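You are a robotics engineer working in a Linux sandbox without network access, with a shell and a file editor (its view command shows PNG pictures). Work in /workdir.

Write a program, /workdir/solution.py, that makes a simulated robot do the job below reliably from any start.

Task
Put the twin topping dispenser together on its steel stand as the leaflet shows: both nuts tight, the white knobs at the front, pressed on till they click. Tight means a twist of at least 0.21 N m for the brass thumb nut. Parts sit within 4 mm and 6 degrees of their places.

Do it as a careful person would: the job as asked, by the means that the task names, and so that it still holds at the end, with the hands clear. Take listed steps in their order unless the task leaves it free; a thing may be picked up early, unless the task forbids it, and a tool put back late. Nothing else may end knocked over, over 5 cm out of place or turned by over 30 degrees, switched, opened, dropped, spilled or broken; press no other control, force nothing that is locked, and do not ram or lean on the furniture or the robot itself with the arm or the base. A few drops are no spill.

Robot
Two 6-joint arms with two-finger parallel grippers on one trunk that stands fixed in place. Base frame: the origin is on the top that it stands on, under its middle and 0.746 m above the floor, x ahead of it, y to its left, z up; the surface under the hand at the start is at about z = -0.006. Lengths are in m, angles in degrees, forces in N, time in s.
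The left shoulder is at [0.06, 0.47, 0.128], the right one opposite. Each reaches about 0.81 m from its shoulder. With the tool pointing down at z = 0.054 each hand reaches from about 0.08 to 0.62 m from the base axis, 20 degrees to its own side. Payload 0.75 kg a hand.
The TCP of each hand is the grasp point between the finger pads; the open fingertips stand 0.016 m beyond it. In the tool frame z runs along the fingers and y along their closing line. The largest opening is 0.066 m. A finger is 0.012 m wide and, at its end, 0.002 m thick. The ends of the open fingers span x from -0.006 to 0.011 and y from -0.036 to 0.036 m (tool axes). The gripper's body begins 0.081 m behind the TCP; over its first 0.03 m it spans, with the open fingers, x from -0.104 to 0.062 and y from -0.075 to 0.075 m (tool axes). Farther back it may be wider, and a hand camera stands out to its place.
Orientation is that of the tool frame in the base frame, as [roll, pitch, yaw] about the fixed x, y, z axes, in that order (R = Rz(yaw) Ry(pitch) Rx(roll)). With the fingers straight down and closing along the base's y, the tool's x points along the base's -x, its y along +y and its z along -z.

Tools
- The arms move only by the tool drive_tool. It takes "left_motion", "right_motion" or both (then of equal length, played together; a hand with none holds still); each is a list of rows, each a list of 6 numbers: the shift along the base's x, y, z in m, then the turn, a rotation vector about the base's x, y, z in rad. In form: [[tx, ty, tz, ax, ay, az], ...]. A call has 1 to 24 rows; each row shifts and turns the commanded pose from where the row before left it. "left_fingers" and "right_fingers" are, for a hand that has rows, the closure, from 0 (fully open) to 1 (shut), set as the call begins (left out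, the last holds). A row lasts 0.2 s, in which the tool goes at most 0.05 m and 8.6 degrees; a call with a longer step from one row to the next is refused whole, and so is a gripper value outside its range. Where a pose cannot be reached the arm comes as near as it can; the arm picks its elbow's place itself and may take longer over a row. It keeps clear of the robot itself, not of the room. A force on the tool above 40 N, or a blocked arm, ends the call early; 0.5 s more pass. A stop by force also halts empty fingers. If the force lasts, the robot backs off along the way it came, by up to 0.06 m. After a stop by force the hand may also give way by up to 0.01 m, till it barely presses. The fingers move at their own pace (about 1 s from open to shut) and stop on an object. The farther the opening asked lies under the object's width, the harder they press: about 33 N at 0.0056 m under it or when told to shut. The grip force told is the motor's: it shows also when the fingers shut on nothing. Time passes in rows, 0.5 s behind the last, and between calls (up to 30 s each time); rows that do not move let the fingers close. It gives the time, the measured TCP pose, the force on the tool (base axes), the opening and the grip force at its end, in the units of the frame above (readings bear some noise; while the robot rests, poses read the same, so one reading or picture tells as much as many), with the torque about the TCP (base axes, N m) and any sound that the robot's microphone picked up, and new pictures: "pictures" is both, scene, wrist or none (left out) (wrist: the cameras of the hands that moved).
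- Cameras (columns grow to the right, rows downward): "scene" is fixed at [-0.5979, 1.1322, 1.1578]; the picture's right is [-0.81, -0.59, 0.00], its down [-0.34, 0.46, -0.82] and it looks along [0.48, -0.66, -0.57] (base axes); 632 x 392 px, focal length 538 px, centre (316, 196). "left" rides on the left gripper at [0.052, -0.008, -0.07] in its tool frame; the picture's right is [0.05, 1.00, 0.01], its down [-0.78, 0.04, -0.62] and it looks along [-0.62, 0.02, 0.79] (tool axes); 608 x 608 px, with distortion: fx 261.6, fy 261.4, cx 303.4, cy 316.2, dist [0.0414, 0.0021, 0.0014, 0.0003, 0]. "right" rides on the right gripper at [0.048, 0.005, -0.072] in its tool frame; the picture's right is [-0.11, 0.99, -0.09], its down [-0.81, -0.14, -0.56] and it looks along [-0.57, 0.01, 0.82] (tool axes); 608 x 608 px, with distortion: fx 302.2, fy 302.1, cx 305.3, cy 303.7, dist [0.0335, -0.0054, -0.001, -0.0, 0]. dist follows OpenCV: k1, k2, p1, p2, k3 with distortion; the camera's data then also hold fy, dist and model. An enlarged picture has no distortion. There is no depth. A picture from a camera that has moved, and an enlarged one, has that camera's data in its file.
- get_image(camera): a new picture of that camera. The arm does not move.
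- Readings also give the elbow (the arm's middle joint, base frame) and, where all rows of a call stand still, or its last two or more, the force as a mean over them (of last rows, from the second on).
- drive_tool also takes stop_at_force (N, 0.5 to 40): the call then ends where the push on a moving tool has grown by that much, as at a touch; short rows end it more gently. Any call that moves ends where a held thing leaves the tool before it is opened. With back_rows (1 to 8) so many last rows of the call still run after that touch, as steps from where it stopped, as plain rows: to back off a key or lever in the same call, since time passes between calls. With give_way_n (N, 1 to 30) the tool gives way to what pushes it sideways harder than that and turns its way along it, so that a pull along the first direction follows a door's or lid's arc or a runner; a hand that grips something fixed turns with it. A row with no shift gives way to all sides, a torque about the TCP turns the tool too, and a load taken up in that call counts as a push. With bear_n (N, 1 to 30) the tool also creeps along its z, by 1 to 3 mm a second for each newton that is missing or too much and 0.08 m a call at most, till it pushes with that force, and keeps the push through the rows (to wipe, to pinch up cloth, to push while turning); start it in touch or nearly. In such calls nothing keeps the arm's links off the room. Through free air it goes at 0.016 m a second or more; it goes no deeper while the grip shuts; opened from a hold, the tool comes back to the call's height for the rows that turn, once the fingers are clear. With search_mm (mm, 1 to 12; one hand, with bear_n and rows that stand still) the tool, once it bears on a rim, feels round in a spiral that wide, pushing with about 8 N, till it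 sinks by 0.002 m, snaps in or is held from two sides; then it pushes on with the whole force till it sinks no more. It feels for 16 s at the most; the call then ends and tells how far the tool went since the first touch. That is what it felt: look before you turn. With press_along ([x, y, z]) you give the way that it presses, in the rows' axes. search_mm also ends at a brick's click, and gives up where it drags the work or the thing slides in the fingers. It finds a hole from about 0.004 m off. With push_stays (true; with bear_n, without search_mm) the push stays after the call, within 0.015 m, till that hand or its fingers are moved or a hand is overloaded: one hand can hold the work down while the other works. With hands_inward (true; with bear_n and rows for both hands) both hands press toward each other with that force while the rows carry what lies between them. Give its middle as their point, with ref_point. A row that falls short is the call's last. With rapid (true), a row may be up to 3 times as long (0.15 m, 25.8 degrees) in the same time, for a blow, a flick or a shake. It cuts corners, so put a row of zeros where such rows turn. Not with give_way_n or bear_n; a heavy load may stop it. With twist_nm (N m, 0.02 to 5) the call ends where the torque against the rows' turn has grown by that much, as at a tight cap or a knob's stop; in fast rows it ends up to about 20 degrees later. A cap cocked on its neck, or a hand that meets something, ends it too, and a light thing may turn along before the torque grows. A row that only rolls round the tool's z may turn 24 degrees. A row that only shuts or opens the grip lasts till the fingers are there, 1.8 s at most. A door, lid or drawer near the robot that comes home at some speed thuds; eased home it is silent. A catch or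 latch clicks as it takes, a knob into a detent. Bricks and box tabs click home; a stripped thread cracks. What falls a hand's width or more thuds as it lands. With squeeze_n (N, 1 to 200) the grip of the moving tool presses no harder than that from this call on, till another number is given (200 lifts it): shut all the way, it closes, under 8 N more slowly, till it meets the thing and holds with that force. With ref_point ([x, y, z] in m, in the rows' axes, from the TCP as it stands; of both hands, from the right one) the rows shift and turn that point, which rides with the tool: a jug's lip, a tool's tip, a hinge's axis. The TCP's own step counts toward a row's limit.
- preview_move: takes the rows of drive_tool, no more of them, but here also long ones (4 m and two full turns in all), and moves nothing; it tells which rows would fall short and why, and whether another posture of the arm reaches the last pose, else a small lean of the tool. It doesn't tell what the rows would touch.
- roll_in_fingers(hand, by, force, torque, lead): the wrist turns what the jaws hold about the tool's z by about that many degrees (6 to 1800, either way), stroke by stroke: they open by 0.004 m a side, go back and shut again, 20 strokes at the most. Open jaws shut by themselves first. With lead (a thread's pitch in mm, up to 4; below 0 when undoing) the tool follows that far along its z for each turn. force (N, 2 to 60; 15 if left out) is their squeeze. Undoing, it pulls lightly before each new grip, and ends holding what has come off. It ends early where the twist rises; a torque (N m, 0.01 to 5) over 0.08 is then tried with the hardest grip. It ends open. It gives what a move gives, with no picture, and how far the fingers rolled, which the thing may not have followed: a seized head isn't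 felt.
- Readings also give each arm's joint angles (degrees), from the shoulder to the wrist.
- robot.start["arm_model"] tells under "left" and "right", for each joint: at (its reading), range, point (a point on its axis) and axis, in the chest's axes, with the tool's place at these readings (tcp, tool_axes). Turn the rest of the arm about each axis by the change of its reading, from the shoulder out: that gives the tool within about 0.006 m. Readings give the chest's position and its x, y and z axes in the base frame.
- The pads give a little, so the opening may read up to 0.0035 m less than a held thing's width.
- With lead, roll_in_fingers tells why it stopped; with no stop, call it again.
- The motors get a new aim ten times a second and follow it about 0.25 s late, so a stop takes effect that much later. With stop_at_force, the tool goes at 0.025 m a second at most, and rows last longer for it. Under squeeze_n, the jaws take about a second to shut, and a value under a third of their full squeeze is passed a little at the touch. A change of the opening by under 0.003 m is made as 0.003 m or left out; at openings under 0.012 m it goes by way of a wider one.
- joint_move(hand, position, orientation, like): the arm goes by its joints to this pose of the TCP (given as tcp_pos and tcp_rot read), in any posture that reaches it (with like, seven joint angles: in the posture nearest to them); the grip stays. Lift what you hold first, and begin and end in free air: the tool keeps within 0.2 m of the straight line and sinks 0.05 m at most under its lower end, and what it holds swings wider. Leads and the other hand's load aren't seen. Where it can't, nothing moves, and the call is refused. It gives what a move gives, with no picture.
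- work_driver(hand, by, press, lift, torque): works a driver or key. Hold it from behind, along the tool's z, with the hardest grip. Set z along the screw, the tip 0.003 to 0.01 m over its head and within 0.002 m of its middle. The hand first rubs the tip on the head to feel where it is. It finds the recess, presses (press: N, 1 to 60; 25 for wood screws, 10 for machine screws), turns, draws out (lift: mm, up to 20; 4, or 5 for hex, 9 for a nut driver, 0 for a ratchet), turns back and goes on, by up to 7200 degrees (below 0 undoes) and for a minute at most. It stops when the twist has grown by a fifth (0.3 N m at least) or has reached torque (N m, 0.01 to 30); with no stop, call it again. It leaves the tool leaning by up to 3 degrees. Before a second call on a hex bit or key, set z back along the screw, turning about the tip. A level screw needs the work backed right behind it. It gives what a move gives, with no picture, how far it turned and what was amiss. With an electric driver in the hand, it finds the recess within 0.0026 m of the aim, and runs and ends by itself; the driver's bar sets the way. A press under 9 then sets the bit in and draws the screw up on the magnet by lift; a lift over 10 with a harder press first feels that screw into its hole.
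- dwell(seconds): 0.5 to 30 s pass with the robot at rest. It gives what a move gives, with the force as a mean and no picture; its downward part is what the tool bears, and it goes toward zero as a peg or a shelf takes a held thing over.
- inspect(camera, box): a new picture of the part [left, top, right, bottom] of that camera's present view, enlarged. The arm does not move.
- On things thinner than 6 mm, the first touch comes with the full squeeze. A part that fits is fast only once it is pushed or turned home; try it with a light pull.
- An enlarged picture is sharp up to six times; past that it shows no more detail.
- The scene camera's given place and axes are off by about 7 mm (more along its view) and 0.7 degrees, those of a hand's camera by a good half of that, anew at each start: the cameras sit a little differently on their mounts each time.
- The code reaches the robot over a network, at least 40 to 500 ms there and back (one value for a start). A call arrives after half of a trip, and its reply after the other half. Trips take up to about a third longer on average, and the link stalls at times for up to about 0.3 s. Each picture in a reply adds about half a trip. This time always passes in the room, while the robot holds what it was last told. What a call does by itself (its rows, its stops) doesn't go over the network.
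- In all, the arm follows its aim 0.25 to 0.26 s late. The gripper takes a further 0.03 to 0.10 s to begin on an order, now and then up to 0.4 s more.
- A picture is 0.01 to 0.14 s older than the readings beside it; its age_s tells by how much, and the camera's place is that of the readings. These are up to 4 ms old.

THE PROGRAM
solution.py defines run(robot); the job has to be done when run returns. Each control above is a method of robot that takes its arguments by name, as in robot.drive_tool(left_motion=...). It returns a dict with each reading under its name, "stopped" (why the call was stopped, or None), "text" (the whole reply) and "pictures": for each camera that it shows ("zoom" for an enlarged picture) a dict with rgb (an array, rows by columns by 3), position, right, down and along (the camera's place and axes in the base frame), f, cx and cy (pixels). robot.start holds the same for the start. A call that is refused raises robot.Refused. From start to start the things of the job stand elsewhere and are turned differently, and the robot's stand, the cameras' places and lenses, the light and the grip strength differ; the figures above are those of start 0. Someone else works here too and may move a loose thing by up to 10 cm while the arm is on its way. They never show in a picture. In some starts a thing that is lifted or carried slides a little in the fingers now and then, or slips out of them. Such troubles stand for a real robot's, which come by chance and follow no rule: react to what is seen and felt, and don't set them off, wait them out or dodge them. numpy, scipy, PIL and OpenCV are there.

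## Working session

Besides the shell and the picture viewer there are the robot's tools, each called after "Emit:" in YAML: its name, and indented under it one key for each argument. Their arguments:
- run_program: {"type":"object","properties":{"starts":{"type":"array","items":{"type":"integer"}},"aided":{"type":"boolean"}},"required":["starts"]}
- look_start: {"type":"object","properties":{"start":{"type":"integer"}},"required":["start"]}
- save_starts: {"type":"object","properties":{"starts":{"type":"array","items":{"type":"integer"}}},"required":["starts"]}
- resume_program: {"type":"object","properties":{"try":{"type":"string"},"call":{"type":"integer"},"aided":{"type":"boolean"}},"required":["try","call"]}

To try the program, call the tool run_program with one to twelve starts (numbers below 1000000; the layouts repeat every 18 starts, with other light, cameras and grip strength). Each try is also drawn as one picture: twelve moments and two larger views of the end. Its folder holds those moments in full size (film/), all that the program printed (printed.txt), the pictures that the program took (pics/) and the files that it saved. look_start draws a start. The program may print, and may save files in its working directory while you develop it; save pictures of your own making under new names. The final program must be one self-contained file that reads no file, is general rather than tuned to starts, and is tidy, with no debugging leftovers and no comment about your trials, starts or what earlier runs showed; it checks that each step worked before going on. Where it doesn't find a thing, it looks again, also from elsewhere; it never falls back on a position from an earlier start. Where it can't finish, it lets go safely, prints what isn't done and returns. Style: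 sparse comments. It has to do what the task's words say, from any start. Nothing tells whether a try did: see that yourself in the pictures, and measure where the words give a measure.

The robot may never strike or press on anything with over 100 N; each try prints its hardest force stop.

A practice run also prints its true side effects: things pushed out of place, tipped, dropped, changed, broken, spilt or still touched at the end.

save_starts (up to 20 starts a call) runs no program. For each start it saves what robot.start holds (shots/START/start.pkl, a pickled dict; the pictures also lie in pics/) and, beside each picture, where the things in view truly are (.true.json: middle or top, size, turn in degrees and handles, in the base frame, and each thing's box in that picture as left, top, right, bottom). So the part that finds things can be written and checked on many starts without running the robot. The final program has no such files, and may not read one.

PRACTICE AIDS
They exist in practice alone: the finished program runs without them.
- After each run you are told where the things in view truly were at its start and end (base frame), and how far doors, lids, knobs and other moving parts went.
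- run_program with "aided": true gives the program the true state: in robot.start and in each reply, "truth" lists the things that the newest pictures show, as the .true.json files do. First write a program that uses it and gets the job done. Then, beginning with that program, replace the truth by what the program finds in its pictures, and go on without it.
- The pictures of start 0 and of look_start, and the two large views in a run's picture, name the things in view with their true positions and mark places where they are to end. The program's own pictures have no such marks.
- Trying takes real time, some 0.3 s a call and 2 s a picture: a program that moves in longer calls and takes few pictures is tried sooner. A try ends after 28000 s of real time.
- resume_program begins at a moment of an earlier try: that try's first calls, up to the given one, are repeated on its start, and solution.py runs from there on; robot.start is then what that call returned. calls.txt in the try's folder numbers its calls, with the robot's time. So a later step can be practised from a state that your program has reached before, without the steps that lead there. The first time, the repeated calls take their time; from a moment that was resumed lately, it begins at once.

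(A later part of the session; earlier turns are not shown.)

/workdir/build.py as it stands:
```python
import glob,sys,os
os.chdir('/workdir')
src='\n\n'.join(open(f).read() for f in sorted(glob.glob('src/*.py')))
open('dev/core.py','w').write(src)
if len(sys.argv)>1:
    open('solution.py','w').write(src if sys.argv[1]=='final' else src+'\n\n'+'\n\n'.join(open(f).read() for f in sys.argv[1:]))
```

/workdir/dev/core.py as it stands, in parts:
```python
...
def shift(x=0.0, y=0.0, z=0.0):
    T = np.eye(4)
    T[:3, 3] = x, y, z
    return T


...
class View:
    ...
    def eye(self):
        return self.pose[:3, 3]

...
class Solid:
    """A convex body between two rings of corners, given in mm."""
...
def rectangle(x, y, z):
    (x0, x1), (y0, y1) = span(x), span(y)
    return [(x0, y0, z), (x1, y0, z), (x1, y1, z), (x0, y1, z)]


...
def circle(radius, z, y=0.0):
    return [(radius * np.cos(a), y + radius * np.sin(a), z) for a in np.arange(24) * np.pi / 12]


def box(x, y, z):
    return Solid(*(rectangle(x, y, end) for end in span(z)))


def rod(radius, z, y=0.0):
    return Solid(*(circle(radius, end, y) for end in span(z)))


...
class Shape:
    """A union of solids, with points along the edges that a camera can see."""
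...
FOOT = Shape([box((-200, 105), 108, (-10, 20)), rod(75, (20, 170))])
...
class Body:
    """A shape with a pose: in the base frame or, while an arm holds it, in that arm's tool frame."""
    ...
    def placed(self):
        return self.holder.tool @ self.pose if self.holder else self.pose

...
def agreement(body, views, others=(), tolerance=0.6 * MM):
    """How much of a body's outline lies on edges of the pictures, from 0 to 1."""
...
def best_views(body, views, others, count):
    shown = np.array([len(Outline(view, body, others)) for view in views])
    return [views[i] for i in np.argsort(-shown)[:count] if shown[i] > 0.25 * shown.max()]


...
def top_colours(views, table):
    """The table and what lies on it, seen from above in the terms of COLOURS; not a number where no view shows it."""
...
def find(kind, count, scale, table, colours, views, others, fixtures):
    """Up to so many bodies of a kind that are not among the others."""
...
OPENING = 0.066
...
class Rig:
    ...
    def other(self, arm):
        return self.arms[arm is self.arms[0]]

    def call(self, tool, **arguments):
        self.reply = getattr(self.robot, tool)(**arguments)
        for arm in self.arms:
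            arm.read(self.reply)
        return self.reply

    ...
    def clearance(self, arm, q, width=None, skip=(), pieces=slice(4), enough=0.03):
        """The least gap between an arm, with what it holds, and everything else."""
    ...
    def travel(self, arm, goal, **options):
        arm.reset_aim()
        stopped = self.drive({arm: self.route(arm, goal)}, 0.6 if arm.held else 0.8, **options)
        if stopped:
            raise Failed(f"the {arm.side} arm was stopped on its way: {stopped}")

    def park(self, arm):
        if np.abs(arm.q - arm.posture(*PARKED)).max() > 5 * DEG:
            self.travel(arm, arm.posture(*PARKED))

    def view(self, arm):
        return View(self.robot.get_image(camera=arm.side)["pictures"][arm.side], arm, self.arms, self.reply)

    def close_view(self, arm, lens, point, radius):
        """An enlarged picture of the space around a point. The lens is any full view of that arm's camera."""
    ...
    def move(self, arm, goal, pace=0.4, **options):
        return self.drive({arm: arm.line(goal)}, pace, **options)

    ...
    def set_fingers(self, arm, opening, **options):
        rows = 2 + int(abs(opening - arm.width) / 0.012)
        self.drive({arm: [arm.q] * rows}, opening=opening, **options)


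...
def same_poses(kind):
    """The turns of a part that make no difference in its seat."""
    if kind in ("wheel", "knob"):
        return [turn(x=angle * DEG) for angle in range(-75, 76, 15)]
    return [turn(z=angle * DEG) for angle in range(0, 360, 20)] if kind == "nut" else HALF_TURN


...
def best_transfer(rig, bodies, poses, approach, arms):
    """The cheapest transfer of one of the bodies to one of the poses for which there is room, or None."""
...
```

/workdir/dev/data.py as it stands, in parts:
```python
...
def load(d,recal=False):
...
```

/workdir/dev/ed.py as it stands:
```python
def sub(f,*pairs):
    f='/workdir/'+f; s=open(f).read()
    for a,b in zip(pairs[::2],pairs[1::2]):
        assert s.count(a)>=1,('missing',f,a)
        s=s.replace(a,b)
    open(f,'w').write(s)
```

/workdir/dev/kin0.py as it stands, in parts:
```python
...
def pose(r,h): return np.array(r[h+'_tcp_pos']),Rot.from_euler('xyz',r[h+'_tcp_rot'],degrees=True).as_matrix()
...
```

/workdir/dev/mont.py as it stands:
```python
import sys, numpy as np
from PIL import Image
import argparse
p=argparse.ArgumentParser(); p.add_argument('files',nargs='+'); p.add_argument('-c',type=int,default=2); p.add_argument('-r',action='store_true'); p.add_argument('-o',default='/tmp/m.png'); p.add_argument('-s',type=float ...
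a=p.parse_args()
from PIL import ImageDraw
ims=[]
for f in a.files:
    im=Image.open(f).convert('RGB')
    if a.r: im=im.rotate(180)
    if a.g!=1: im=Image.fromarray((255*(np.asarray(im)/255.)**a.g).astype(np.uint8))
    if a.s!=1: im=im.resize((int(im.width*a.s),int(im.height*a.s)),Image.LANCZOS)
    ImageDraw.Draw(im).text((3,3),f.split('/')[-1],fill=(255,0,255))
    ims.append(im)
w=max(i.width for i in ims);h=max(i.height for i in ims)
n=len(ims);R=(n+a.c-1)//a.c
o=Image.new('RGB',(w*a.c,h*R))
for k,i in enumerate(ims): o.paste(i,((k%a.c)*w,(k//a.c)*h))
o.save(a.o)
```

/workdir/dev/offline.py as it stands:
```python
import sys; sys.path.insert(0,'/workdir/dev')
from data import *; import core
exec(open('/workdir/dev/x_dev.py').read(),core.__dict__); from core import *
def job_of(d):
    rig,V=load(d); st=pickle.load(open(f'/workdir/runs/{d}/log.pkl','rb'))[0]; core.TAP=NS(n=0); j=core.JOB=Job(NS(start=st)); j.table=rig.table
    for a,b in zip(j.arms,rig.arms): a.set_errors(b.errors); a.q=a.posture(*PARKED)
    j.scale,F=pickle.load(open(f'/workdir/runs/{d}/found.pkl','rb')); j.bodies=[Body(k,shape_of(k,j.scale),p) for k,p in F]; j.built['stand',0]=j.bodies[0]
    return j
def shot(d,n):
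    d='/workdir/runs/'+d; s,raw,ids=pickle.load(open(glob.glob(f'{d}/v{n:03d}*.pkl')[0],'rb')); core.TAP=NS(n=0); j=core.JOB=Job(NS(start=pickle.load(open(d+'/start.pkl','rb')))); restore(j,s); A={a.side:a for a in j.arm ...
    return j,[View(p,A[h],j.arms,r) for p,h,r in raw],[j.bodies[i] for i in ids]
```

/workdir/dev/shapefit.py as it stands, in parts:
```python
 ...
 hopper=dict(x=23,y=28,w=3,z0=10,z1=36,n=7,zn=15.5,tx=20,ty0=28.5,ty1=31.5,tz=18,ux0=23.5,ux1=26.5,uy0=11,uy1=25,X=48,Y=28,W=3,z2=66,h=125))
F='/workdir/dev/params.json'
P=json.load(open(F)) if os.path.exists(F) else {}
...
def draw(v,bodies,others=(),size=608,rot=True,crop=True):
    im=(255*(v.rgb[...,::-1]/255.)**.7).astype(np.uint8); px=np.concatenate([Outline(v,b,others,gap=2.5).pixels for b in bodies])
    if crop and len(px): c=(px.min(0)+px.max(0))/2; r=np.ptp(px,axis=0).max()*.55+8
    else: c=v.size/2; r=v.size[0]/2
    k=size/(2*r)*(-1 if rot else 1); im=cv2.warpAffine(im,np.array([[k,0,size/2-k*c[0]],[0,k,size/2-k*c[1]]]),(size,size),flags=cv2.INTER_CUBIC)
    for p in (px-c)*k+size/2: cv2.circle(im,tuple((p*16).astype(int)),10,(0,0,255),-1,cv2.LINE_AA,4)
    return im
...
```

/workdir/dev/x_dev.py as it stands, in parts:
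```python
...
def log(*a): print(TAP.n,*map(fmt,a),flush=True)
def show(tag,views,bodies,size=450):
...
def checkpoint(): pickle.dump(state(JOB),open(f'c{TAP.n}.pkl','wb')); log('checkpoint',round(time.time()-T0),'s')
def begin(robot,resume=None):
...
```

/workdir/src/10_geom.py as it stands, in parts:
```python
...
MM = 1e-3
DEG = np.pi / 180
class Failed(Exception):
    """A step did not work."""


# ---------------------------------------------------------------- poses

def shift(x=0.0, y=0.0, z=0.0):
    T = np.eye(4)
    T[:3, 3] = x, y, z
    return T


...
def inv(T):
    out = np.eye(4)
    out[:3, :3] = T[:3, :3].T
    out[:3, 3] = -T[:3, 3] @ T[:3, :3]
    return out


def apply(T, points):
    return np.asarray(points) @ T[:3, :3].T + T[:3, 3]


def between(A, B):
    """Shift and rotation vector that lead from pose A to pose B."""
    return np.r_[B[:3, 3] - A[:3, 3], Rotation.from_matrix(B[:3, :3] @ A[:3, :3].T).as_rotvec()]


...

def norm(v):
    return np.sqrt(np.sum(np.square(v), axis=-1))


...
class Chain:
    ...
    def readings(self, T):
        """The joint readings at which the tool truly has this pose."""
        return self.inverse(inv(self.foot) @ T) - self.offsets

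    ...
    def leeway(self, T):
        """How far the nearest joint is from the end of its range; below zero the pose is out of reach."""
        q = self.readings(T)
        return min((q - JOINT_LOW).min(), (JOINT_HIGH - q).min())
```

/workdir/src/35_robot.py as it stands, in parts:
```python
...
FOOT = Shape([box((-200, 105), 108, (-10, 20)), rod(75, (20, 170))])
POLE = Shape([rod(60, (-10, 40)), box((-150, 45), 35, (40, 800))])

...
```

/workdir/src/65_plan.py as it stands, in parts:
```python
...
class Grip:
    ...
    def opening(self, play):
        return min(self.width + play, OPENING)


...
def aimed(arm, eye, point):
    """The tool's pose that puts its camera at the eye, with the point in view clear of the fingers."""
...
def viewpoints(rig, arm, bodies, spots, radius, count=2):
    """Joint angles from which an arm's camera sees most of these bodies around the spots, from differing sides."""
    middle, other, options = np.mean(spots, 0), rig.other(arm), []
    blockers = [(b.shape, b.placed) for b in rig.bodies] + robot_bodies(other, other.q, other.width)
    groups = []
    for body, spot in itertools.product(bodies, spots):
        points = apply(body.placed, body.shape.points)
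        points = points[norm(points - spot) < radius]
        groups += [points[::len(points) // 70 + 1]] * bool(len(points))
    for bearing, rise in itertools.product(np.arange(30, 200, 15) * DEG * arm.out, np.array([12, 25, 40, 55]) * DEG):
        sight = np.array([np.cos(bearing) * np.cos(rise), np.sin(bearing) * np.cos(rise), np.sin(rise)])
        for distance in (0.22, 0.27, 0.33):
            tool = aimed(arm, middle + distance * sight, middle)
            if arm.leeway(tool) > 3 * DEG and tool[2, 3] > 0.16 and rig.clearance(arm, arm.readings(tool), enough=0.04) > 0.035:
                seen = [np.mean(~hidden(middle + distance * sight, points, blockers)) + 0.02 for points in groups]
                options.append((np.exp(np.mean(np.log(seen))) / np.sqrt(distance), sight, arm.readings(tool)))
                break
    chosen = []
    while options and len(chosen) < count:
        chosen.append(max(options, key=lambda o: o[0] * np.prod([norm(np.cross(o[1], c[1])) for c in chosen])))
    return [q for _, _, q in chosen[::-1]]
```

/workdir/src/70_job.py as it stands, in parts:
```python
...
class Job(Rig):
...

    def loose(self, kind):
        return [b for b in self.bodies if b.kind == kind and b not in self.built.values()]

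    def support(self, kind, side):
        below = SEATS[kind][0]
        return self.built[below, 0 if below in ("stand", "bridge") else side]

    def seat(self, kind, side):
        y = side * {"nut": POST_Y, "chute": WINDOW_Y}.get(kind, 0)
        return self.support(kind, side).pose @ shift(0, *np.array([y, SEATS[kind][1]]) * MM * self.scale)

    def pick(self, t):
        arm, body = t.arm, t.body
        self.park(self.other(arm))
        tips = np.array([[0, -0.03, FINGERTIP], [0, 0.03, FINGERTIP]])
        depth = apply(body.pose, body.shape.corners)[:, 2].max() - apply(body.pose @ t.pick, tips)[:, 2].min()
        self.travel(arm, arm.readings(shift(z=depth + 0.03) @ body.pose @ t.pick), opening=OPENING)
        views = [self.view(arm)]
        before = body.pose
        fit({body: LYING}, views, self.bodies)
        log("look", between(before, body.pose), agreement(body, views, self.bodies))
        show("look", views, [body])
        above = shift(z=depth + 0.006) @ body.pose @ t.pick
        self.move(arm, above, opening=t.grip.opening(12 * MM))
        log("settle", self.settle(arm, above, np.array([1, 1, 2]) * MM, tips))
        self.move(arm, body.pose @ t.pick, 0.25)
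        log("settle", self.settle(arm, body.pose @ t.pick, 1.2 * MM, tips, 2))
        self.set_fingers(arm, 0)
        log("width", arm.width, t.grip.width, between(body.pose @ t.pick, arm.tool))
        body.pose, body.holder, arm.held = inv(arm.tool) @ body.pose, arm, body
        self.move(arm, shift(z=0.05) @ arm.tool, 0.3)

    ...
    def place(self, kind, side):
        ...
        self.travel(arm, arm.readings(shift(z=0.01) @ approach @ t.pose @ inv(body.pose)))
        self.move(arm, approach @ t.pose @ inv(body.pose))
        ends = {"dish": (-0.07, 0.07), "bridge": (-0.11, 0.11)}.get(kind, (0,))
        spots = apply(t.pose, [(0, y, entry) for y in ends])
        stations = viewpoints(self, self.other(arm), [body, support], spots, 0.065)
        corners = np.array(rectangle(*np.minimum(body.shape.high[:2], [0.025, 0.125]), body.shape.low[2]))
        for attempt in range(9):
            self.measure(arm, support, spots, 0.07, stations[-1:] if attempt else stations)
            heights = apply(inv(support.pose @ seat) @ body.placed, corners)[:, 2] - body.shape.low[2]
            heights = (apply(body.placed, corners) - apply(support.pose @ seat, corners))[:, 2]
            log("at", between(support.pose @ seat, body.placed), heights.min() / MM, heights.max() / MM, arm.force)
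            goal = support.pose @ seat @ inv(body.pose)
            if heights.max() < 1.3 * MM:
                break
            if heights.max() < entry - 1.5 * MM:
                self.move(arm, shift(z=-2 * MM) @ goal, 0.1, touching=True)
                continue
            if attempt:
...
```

View /workdir/runs/012_start2/v140_measure.jpg

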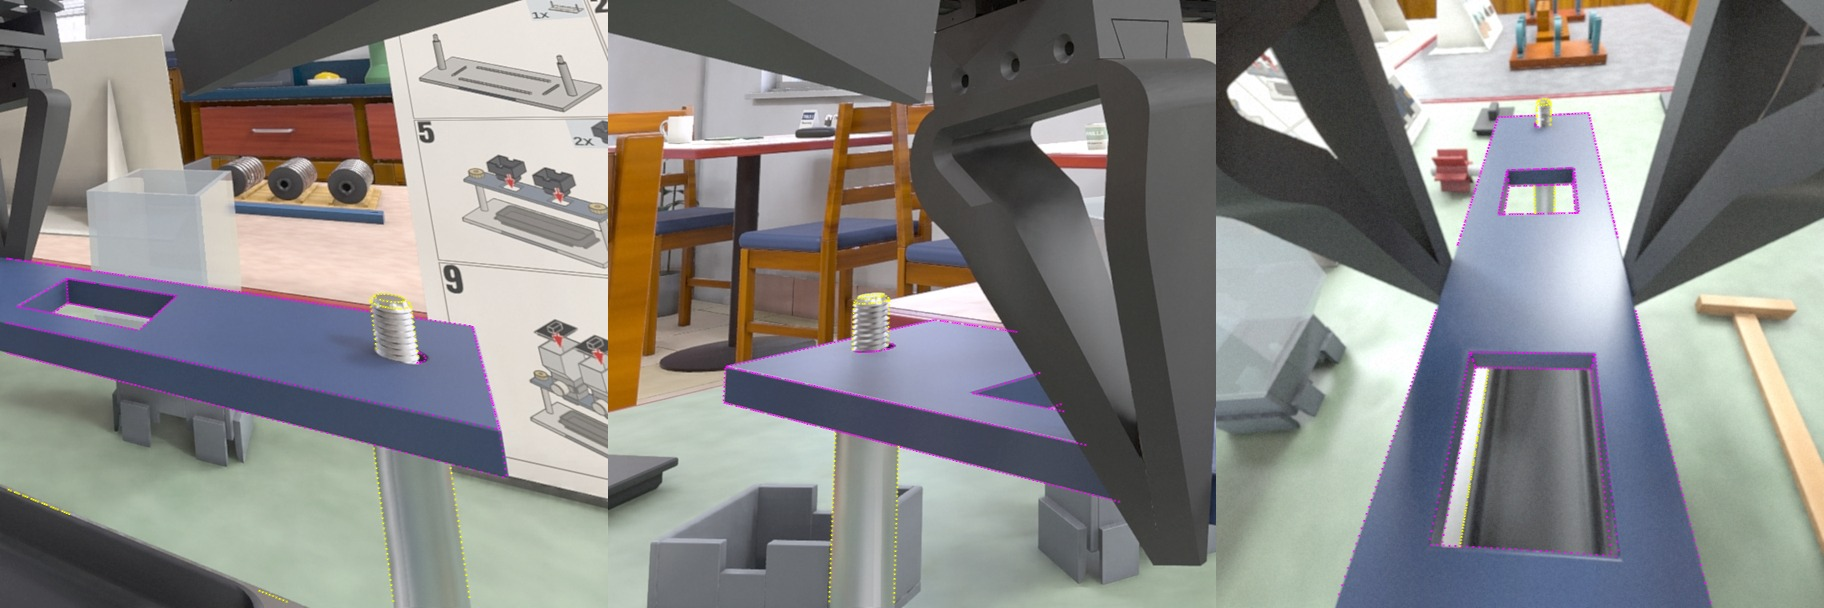

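```bash
cd /workdir && python3 dev/mont.py runs/002_start0/pics/00[2-9]_zoom.png runs/002_start0/pics/01[0-3]_zoom.png -c 4 -r -s 0.7 2>&1 | tail -1; ls runs/002_start0/pics/*zoom.png | wc -l
```

```text
FileNotFoundError: [Errno 2] No such file or directory: 'runs/002_start0/pics/01[0-3]_zoom.png'
8
```

View /tmp/m.png

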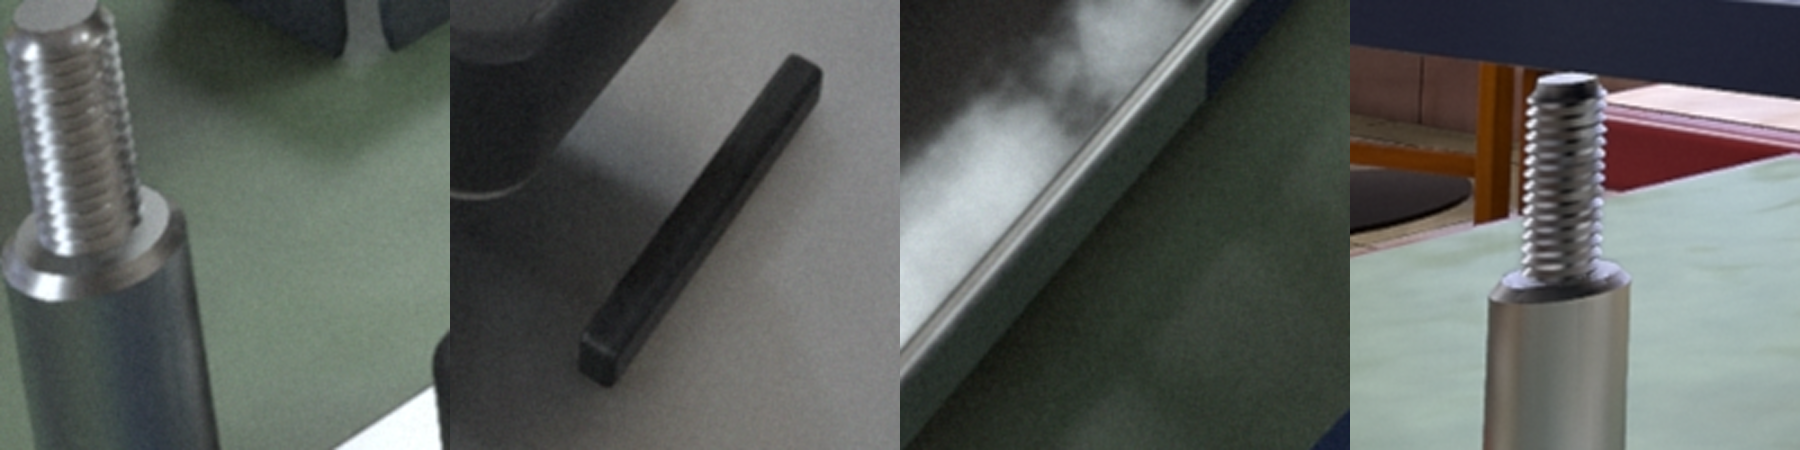

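```bash
cd /workdir && python3 dev/mont.py runs/002_start0/pics/00[2-9]_zoom.png -c 4 -r -s 0.75 2>&1 | tail -1
```

```text
(no output)
```

View /tmp/m.png

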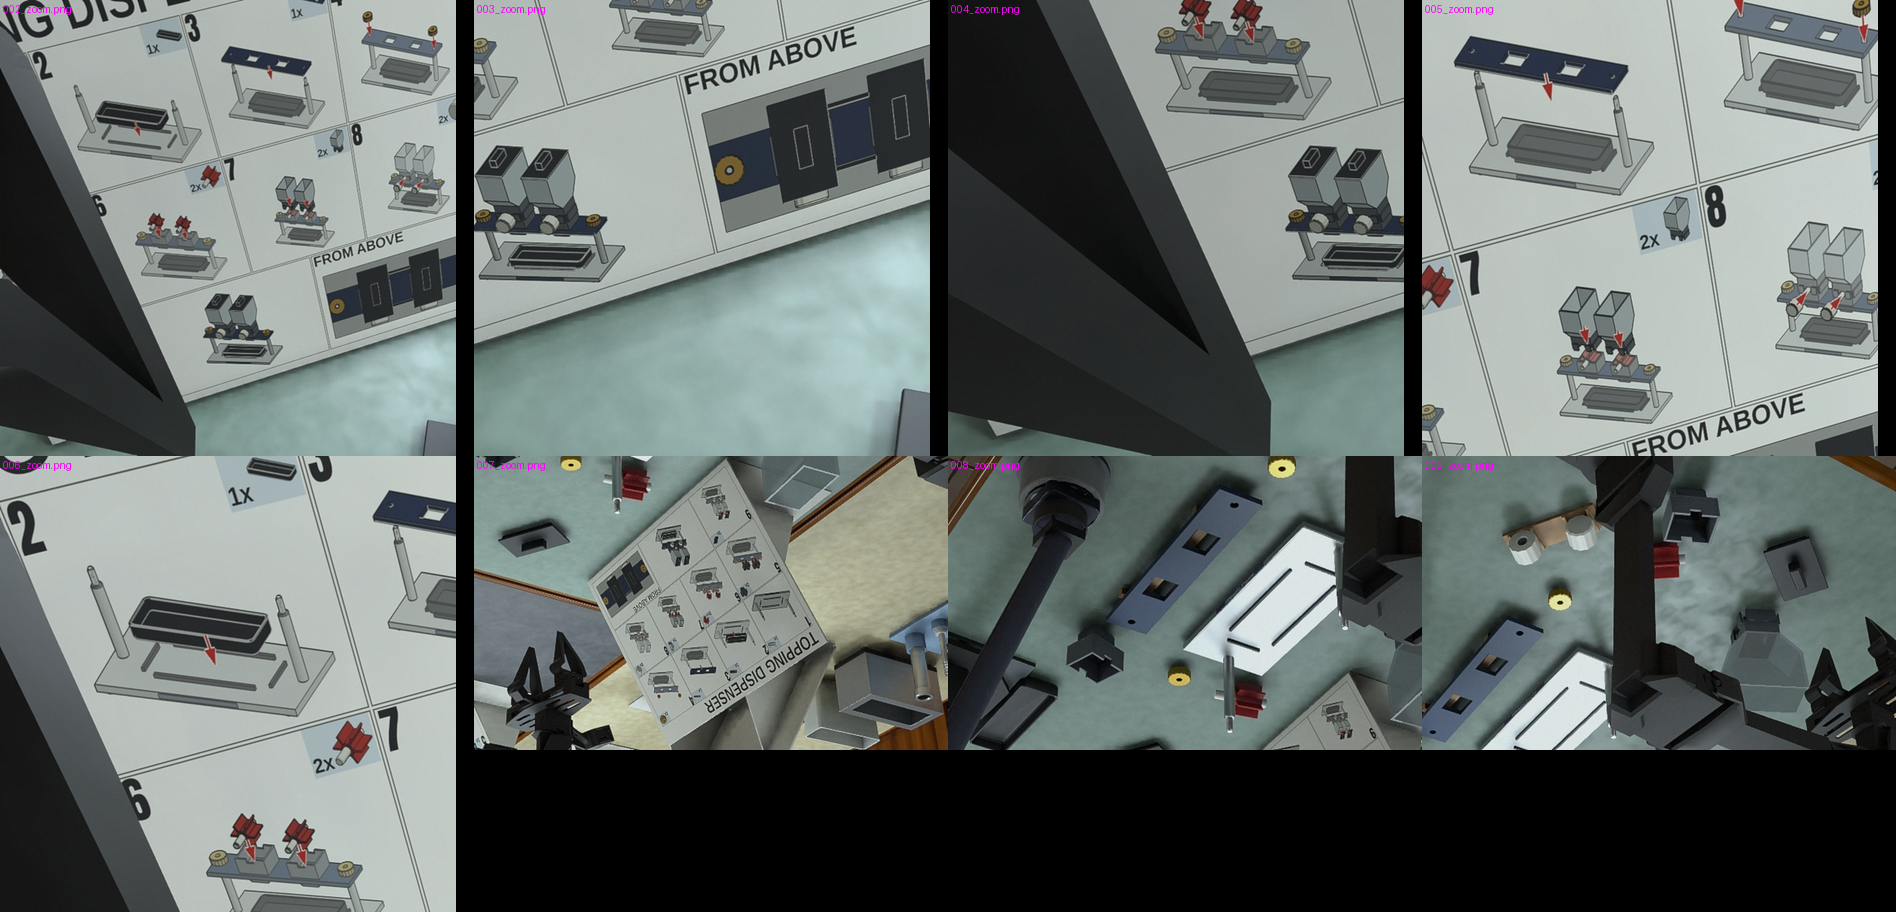

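```bash
cd /workdir && cat > /tmp/e.py <<'EOF'
import sys; sys.path.insert(0,'/workdir/dev')
from ed import sub
sub('src/10_geom.py','''    """A step did not work."""
''','''    """A step did not work."""


class Lost(Failed):
    """A body is not where it was thought to be."""

    def __init__(self, body, how):
        super().__init__(f"a {body.kind} {how}")
        self.body = body
''')
sub('src/70_job.py','''        show("look", views, [body])
''','''        show("look", views, [body])
        if agreement(body, views, self.bodies) < 0.3:
            raise Lost(body, "has been moved")
''','''        body.pose, body.holder, arm.held = inv(arm.tool) @ body.pose, arm, body
''','''        if abs(arm.width - t.grip.width) > 4 * MM:
            self.set_fingers(arm, t.grip.opening(12 * MM))
            self.move(arm, above)
            raise Lost(body, "was not gripped")
        body.pose, body.holder, arm.held = inv(arm.tool) @ body.pose, arm, body
''','''    def loose(self, kind):''','''    def look_around(self, point):
        """Views of the table around a point, from several sides."""
        views = []
        for arm in sorted(self.arms, key=lambda a: norm(a.shoulder - point)):
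            options = []
            for bearing, rise in itertools.product(np.arange(0, 360, 30) * DEG, (45 * DEG, 60 * DEG, 75 * DEG)):
                sight = direction(bearing, rise)
                tool = aimed(arm, point + 0.36 * sight, point)
                if arm.leeway(tool) > 3 * DEG and self.clearance(arm, arm.readings(tool), skip=[self.other(arm)]) >= 0.03:
                    options.append((sight, arm.readings(tool)))
            chosen = []
            for _ in range(min(len(options), 4 - len(views))):
                chosen.append(max(options, key=lambda o: o[0][2] * np.prod([norm(o[0] - c[0]) for c in chosen])))
                self.park(self.other(arm))
                self.travel(arm, chosen[-1][1], opening=OPENING)
                views.append(self.view(arm))
        return views

    def find_again(self, body):
        point = np.r_[body.placed[:2, 3], self.table]
        self.bodies.remove(body)
        views = self.look_around(point)
        found = find(body.kind, 1, self.scale, self.table, top_colours(views, self.table), views, self.bodies, self.fixtures)
        log("again", len(views), [(b.pose[:3, 3], b.agreement) for b in found])
        self.bodies += found
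        show("again", views, found)

    def loose(self, kind):''',
'''            heights = apply(inv(support.pose @ seat) @ body.placed, corners)[:, 2] - body.shape.low[2]
''','')
sub('src/65_plan.py','''        sight = np.array([np.cos(bearing) * np.cos(rise), np.sin(bearing) * np.cos(rise), np.sin(rise)])
''','''        sight = direction(bearing, rise)
''')
sub('src/10_geom.py','''def norm(v):''','''def direction(bearing, rise):
    return np.array([np.cos(bearing) * np.cos(rise), np.sin(bearing) * np.cos(rise), np.sin(rise)])


def norm(v):''')
EOF
python3 /tmp/e.py; cat > dev/x_a.py <<'EOF'
def tryplace(job,kind,side):
    for i in range(3):
        try: return job.place(kind,side)
        except Lost as e: log('LOST',e); job.find_again(e.body)
def run(robot):
    job=begin(robot,('012_start2',142))
    arm=tryplace(job,'nut',1); checkpoint()
    for i in range(5):
        r=job.call('roll_in_fingers',hand=arm.side,by=1080,lead=1.25,torque=.3,force=15); log(between(job.seat('nut',1)@inv(arm.held.pose),arm.tool),arm.width,r['time'],r[arm.side+'_ft_torque'],round(time.time()-T0))
        w=job.other(arm); show('nut',[job.close_view(w,job.lenses[w],job.seat('nut',1)[:3,3],.04)],[job.bodies[0]])
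        if r['stopped']: break
    checkpoint()
EOF
python3 build.py dev/x_dev.py dev/x_a.py
```

```text
(no output)
```

Emit:
resume_program:
  try: "012_start2"
  call: 142

```text
start 2: the program crashed; ended at 252 s after 15 calls; force stops 0; side effects: none; picture: runs/013_start2/film.png
truly, at the start (base frame, m): spill dish middle [0.23, -0.296, 0.002], turned -73.0 degrees; dispenser bridge middle [0.167, 0.036, 0.008], turned 89.0 degrees; topping chute middle [0.299, 0.213, 0.019], turned -56.0 degrees; paddle wheel middle [0.187, 0.313, 0.013], turned -101.0 degrees; topping hopper middle [0.436, 0.23, 0.055], turned 166.0 degrees; hopper lid middle [0.297, 0.455, 0.006], turned -61.0 degrees; topping chute middle [0.05, -0.272, 0.019], turned -132.0 degrees; paddle wheel middle [0.424, -0.25, 0.013], turned -85.0 degrees; topping hopper middle [0.46, 0.013, 0.055], turned 102.0 degrees; hopper lid middle [0.435, -0.451, 0.006], turned -174.0 degrees; brass thumb nut middle [0.077, 0.121, 0.0], turned -111.0 degrees; paddle knob middle [0.03, 0.309, 0.014], turned 104.0 degrees; brass thumb nut middle [0.272, -0.21, 0.0], turned -78.0 degrees; paddle knob middle [0.047, 0.242, 0.014], turned -68.0 degrees; leaflet middle [0.615, -0.273, 0.115], turned -81.0 degrees
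truly, at the end (base frame, m): spill dish middle [0.295, 0.009, 0.015], turned -83.0 degrees; dispenser bridge middle [0.295, 0.008, 0.101], turned 97.0 degrees; topping chute middle [0.299, 0.213, 0.019], turned -56.0 degrees; paddle wheel middle [0.187, 0.313, 0.013], turned -101.0 degrees; topping hopper middle [0.436, 0.23, 0.055], turned 166.0 degrees; hopper lid middle [0.297, 0.455, 0.006], turned -61.0 degrees; topping chute middle [0.05, -0.272, 0.019], turned -132.0 degrees; paddle wheel middle [0.424, -0.25, 0.013], turned -85.0 degrees; topping hopper middle [0.46, 0.013, 0.055], turned 102.0 degrees; hopper lid middle [0.435, -0.451, 0.006], turned -174.0 degrees; brass thumb nut middle [0.003, 0.094, 0.0], turned -108.0 degrees; paddle knob middle [0.03, 0.309, 0.014], turned 104.0 degrees; brass thumb nut middle [0.272, -0.21, 0.0], turned -78.0 degrees; paddle knob middle [0.047, 0.242, 0.014], turned -68.0 degrees; knob rest middle [0.039, 0.276, -0.003], turned -76.0 degrees; bridge rest middle [0.162, 0.007, -0.002], turned -89.0 degrees
142 == nut 1 left 0.359 lean 0 0.0298 [-57.0, 11.0, 93.0, 3.0, 77.0, -3.0]
146 look [-3.1 -0.1 0.0 | -0.0 0.0 -0.2] 0.0082
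146 LOST a nut has been moved
157 again 4 [(array([ 0.  ,  0.09, -0.01]), 0.49940723708400264)]
Traceback (most recent call last):
  File "solution.py", line 1481, in run
    arm=tryplace(job,'nut',1); checkpoint()
  File "solution.py", line 1477, in tryplace
    try: return job.place(kind,side)
                ~~~~~~~~~^^^^^^^^^^^
  File "solution.py", line 1375, in place
    arm, body, support = t.arm, t.body, self.support(kind, side)
                         ^^^^^
AttributeError: 'NoneType' object has no attribute 'arm'
```

```bash
cd /workdir && python3 dev/mont.py runs/013_start2/v157_again.jpg -c 1 -s 0.75
```

```text
(no output)
```

View /tmp/m.png

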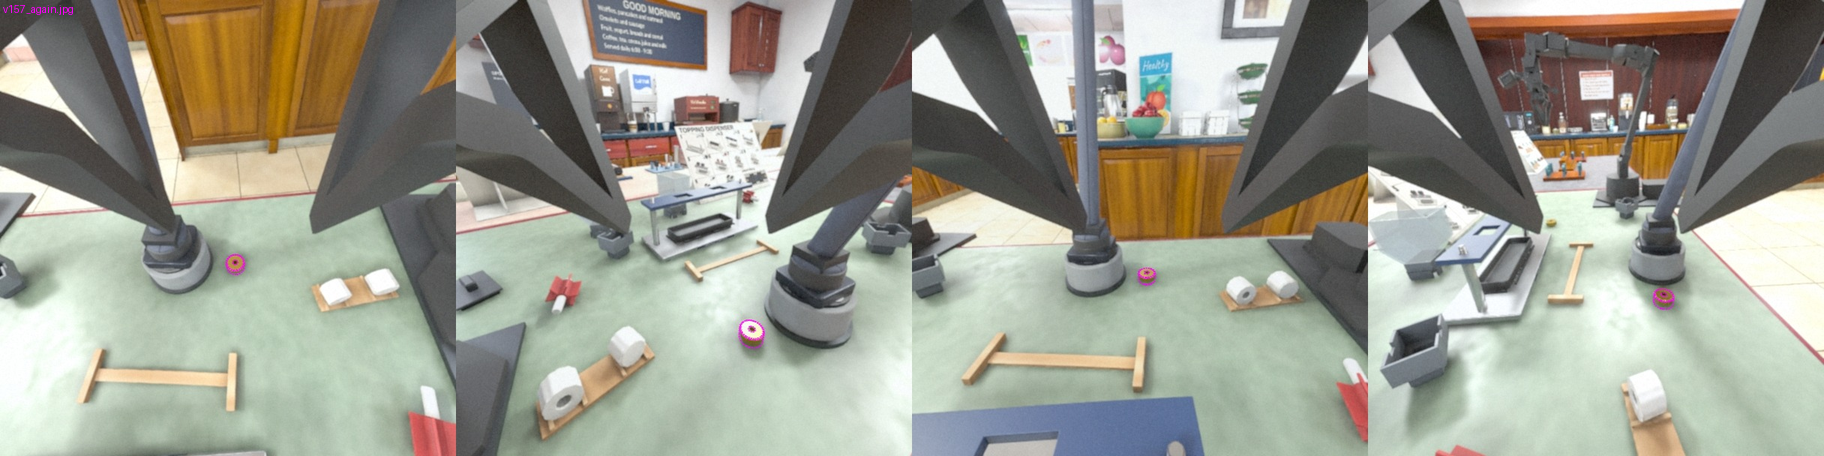

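```bash
cd /workdir && cat dev/shapefit.py | head -95; cat > /tmp/t.py <<'EOF'
import sys; sys.path.insert(0,'/workdir/dev')
from offline import *
j,V,B=shot('013_start2',157)
rig,V2=load('009_start2')
P=Shape([rod(50,(-8,35)),rod(40,(35,60)),rod(33,(60,85)),rod(17,(85,700))])
b=Body('pole',P,np.eye(4))
F=[Body('foot',FOOT,shift(*a.shoulder[:2])) for a in j.arms]
W=V+best_views(b,V2,[],4)
ims=[draw(v,[b]+F,size=480,crop=False) for v in W]
cv2.imwrite('/tmp/m.png',np.vstack([np.hstack(ims[:4]),np.hstack(ims[4:8])]))
EOF
python3 /tmp/t.py
```

```text
from core import *
import json,os,sys
from types import SimpleNamespace as NS
AX=turn(y=np.pi/2)
def barx(l,y,z,r):
    return Solid(*(rounded((z[1]-z[0])/2,(y[1]-y[0])/2,e,r) for e in(-l,l))).moved(shift(0,np.mean(y)*MM,np.mean(z)*MM)@AX)
def stand(p):
    return [barx(p.x-p.e,(-p.y,p.y),(0,p.t),p.e),barx(p.y-p.e,(-p.x,p.x),(0,p.t),p.e).moved(turn(z=np.pi/2))]+paired(barx(p.ry,(p.rx0,p.rx1),(p.t-2,p.rz),p.re).moved(turn(z=np.pi/2)),barx(p.sx,(p.sy0,p.sy1),(p.t-2,p.rz),p.re),rod(p.r,(p.t,p.h),p.py),Solid(circle(p.r,p.h,p.py),circle(p.r1,p.h1,p.py)),rod(p.r2,(p.h1,p.h2),p.py),Solid(circle(p.r2,p.h2,p.py),circle(p.r3,p.h3,p.py))),[]
def bridge(p):
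    z=(0,p.t)
    return [box(p.wx,p.wy0,z)]+paired(box((p.wx,p.x),p.y,z),box(p.wx,(p.wy1,p.y),z)),[hole(p.r,zz,f,y) for y in (-p.py,p.py) for zz,f in ((0,-1),(p.t,1))]
def shell(a,b,c,d):
    R=np.array([a,b,c,d],float); return [Solid(R[:,i-1],R[:,i]) for i in range(R.shape[1])]
def dish(p):
    return [Solid(rounded(p.x0-p.w,p.y0-p.w,0,p.r-p.w),rounded(p.x0-p.w,p.y0-p.w,p.f,p.r-p.w))]+shell(rounded(p.x0,p.y0,0,p.r),rounded(p.x,p.y,p.h,p.r),rounded(p.x-p.w,p.y-p.w,p.h,p.r-p.w),rounded(p.x0-p.w,p.y0-p.w,0,p.r-p.w)),[]
def chute(p):
    X=(p.x-p.w,p.x); yi=p.y-p.w
    return paired(box(p.x,(yi,p.y),(p.z0,p.h)),box(X,(p.n,yi),(p.z0,p.h)),box(X,(-yi,-p.n),(p.z0,p.h)),box(X,p.n,(p.z0,p.zn)),
      box(X[0],(p.sy-p.sw,yi),(p.z0,p.z1)),box((p.sx-p.sw,X[0]),p.sy-p.sw,(p.z0,p.z1)),box(p.sx,(p.sy-p.sw,p.sy),(0,p.z0)),box((p.sx-p.sw,p.sx),p.sy-p.sw,(0,p.z0))),[]
def wheel(p):
    s=[rod(p.r,(-p.a+p.c,p.b)),Solid(circle(p.r2,-p.a),circle(p.r,-p.a+p.c)),rod(p.hub,p.l)]+[box(p.t,p.R,p.l).moved(turn(z=k*np.pi/3)) for k in range(3)]
    return [x.moved(AX) for x in s],[]
def nut(p):
    return [rod(p.R,(p.c,p.h-p.c)),Solid(circle(p.R,p.h-p.c),circle(p.R-p.c,p.h)),Solid(circle(p.R,p.c),circle(p.R-p.c,0))],[hole(p.r,p.h,1),hole(p.r,0,-1)]
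def knob(p):
    return [rod(p.R,(-p.l+p.c,p.l)).moved(AX),Solid(circle(p.R-p.c,-p.l),circle(p.R,-p.l+p.c)).moved(AX)],[hole(p.r,p.l,1,T=AX)]
def lid(p):
    return [box(p.px,p.py,(0,p.z0)),box(p.x,p.y,(p.z0,p.z1)),box(p.hx,p.hy,(p.z1,p.h))],[]
def hopper(p):
    X=(p.x-p.w,p.x); yi=p.y-p.w; R=rectangle
    s=paired(box(p.x,(yi,p.y),(p.z0,p.z1)),box(X,(p.n,yi),(p.z0,p.z1)),box(X,(-yi,-p.n),(p.z0,p.z1)),box(X,p.n,(p.zn,p.z1)),
      box(p.tx,(p.ty0,p.ty1),(0,p.tz)),box((p.ux0,p.ux1),(p.uy0,p.uy1),(0,p.tz)),box((p.ux0,p.ux1),(-p.uy1,-p.uy0),(0,p.tz)))
    s+=shell(R(p.x,p.y,p.z1),R(p.X,p.Y,p.z2),R(p.X-p.W,p.Y-p.W,p.z2),R(p.x-p.W,p.y-p.W,p.z1))
    s+=paired(box(p.X,(p.Y-p.W,p.Y),(p.z2,p.h)),box((p.X-p.W,p.X),p.Y-p.W,(p.z2,p.h)))
    return s,[]
P0=dict(stand=dict(e=2,re=1,r1=5.5,h1=106,x=60,y=140,t=10,rx0=29.5,rx1=33.5,ry=68,rz=13,sx=22.4,sy0=86.5,sy1=90.5,r=7,h=100,py=125,r2=4,h2=124,r3=3,h3=125),
 bridge=dict(x=28,y=140,t=8,wx=15.5,wy0=31.5,wy1=68.5,r=4.7,py=125),
 dish=dict(x=28,y=85,x0=26,y0=83,h=20,w=2,f=2,r=9),
 chute=dict(x=23,y=28,w=3,z0=24,z1=26.5,h=54,zn=46,n=6.8,sx=15,sy=18,sw=3),
 wheel=dict(r=6,r2=4.5,c=2,a=46,b=26,hub=10,l=18,t=1.5,R=22.5),
 nut=dict(R=14.7,c=.8,h=16,r=4.3),knob=dict(R=16.6,l=13,c=1.2,r=7),
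 lid=dict(px=44,py=24,z0=8,z1=12,x=49,y=29,hx=18,hy=6,h=28),
 hopper=dict(x=23,y=28,w=3,z0=10,z1=36,n=7,zn=15.5,tx=20,ty0=28.5,ty1=31.5,tz=18,ux0=23.5,ux1=26.5,uy0=11,uy1=25,X=48,Y=28,W=3,z2=66,h=125))
F='/workdir/dev/params.json'
P=json.load(open(F)) if os.path.exists(F) else {}
P={k:{**P0[k],**{a:b for a,b in P.get(k,{}).items() if a in P0[k]}} for k in P0}
def mk(k,s,p=None): return Shape(*globals()[k](NS(**(p or P[k]))),scale=s,spacing=.8e-3)
def draw(v,bodies,others=(),size=608,rot=True,crop=True):
    im=(255*(v.rgb[...,::-1]/255.)**.7).astype(np.uint8); px=np.concatenate([Outline(v,b,others,gap=2.5).pixels for b in bodies])
    if crop and len(px): c=(px.min(0)+px.max(0))/2; r=np.ptp(px,axis=0).max()*.55+8
    else: c=v.size/2; r=v.size[0]/2
    k=size/(2*r)*(-1 if rot else 1); im=cv2.warpAffine(im,np.array([[k,0,size/2-k*c[0]],[0,k,size/2-k*c[1]]]),(size,size),flags=cv2.INTER_CUBIC)
    for p in (px-c)*k+size/2: cv2.circle(im,tuple((p*16).astype(int)),10,(0,0,255),-1,cv2.LINE_AA,4)
    return im
def fit_shape(k,bodies,views,others,s,dof,fixed=(),tols=(3,3,2,2,1.4,1.4,1,1,.7,.7,.6,.6,.5,.5,.4,.4,.3,.3,.25,.25)):
    p=P[k]; names=[n for n in p if n not in fixed]; n=len(names)
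    for tol in tols:
        sh=mk(k,s); dE=np.array([(mk(k,s,{**p,a:p[a]+.01}).edges-sh.edges)[:,:2]/.01 for a in names])
        for b in bodies: b.shape=sh
        N=n+6*len(bodies); H=np.diag(np.r_[[3. if tol<.65 else 1e9]*n,np.tile(np.where(dof,1e4,1e16),len(bodies))]); g=np.zeros(N); ws=[]
        for v in views:
            for bi,b in enumerate(bodies):
                if hasattr(b,'views') and v not in b.views: continue
                o=Outline(v,b,others)
                if len(o)<40 or o.pixel_size>.9e-3*(1 if sh.radius<.08 else 1.3): continue
                t=max(tol*MM/o.pixel_size,.8); o.search(int(2.5*t)+2); m,w=o.misses(t); G=o.gradients(); X=o.points(); T=b.pose_in(v); Fr=b.frame(v)[:3,:3]
                e=dE[:,sh.which[o.index]]; u=sh.share[o.index][:,None]; dX=(e[:,:,0]*(1-u)+e[:,:,1]*u)@T[:3,:3].T
                J=np.zeros((len(o),N)); J[:,:n]=np.einsum('pnk,nk->np',dX,G); J[:,n+6*bi:n+6*bi+6]=np.c_[G@Fr,np.cross(X-T[:3,3],G)@Fr]
                W=w/t**2; C=np.c_[G,np.cross(X-v.eye,G)]; A=np.linalg.inv(C.T*W@C+np.diag((VIEW_SPREAD/2)**-2)); B=J.T*W@C
                H+=J.T*W@J-B@A@B.T; g+=J.T@(W*m)-B@A@(C.T@(W*m)); ws.append(w.mean())
                if tol<1: v.pose=stepped(v.pose,-.5*A@(C.T@(W*m)))
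        d=np.linalg.solve(H,g)
        for a,x in zip(names,d): p[a]+=x
        for bi,b in enumerate(bodies): b.pose=stepped(b.pose,d[n+6*bi:n+6*bi+6])
    print(k,len(ws),round(np.mean(ws),2),' '.join(f'{a}={p[a]:.2f}' for a in p),[(b.pose[:3,3]*1e3).round(1) for b in bodies])
    json.dump(P,open(F,'w'))
if __name__=='__main__':
    from data0 import *; from plot import grid
    s=1.076; T=json.load(open('/workdir/shots/0/pics/000_scene.true.json'))['things'][:-1]+[dict(name='stand',centre=[.359,-.047],yaw=-85)]; B=[]
    for t in T:
        k=t['name'].split()[-1]; z={'bridge':11.3,'wheel':20.25*s,'knob':23.6}.get(k,0)*MM+TZ
        pose=shift(.0035)@shift(*t['centre'][:2],z)@turn(z=(t['yaw']+90)*DEG)
        if k=='wheel': pose=pose@shift(.0107)
        if k=='knob': pose=pose@turn(z=np.pi*int(os.environ.get('KF',0)))
        B.append(Body(k,mk(k,s),pose))
    ims=[]
    for k in sys.argv[1:]:
        bs=[b for b in B if b.kind==k]
        for v in V+Z: v.pose=v.tools[v.arm]@v.arm.mount
        fit_shape(k,bs,V+Z,B,s,[1,1,k in('bridge','wheel','knob'),0,0,k!='nut'])
        best=sorted([(len(Outline(v,b,B)),i,j) for i,v in enumerate(V+Z) for j,b in enumerate(bs)])[::-1]
        ims+=[draw((V+Z)[i],[bs[j]],B,450) for _,i,j in best[:6:2]]
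    grid(ims,3)
```

View /tmp/m.png

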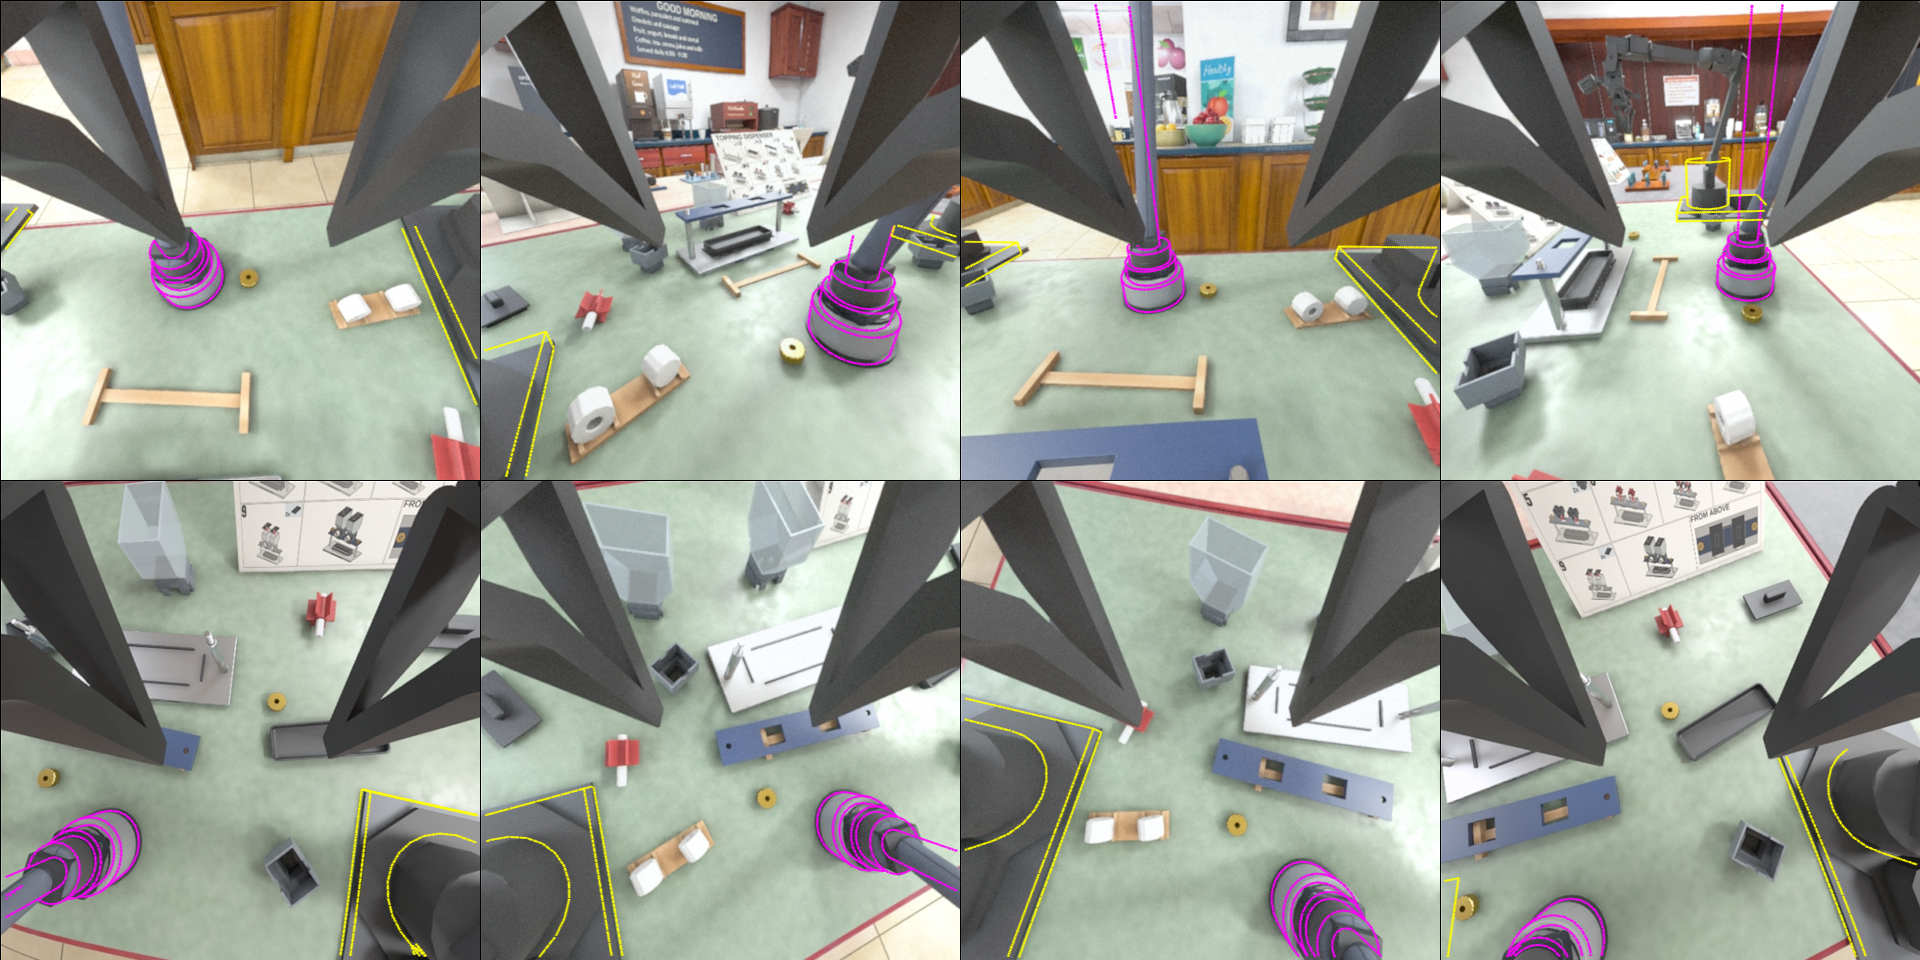

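```bash
cd /workdir && cat > /tmp/e.py <<'EOF'
import sys; sys.path.insert(0,'/workdir/dev')
from ed import sub
sub('src/35_robot.py','''POLE = Shape([rod(60, (-10, 40)), box((-150, 45), 35, (40, 800))])''',
'''POLE = Shape([rod(54, (-10, 40)), Solid(circle(48, 40), circle(38, 92)),
              Solid(rectangle((-25, 22), 22, 92), rectangle((-300, -60), 30, 800))])''')
EOF
python3 /tmp/e.py; python3 build.py; cat > /tmp/t.py <<'EOF'
import sys; sys.path.insert(0,'/workdir/dev')
from offline import *
j,V,B=shot('013_start2',157)
b=Body('pole',POLE,np.eye(4))
ims=[draw(v,[b],size=480,crop=False) for v in V]
cv2.imwrite('/tmp/m.png',np.hstack(ims[:4]))
for side in (1,-1):
    t=best_transfer(j,j.loose('nut'),[j.seat('nut',side)@T for T in same_poses('nut')],shift(z=.012),j.arms); print(t and (t.cost,t.arm.side,t.body.pose[:3,3]))
EOF
python3 /tmp/t.py
```

```text
None
(0.6284336281488833, 'right', array([ 0.27, -0.21, -0.01]))
```

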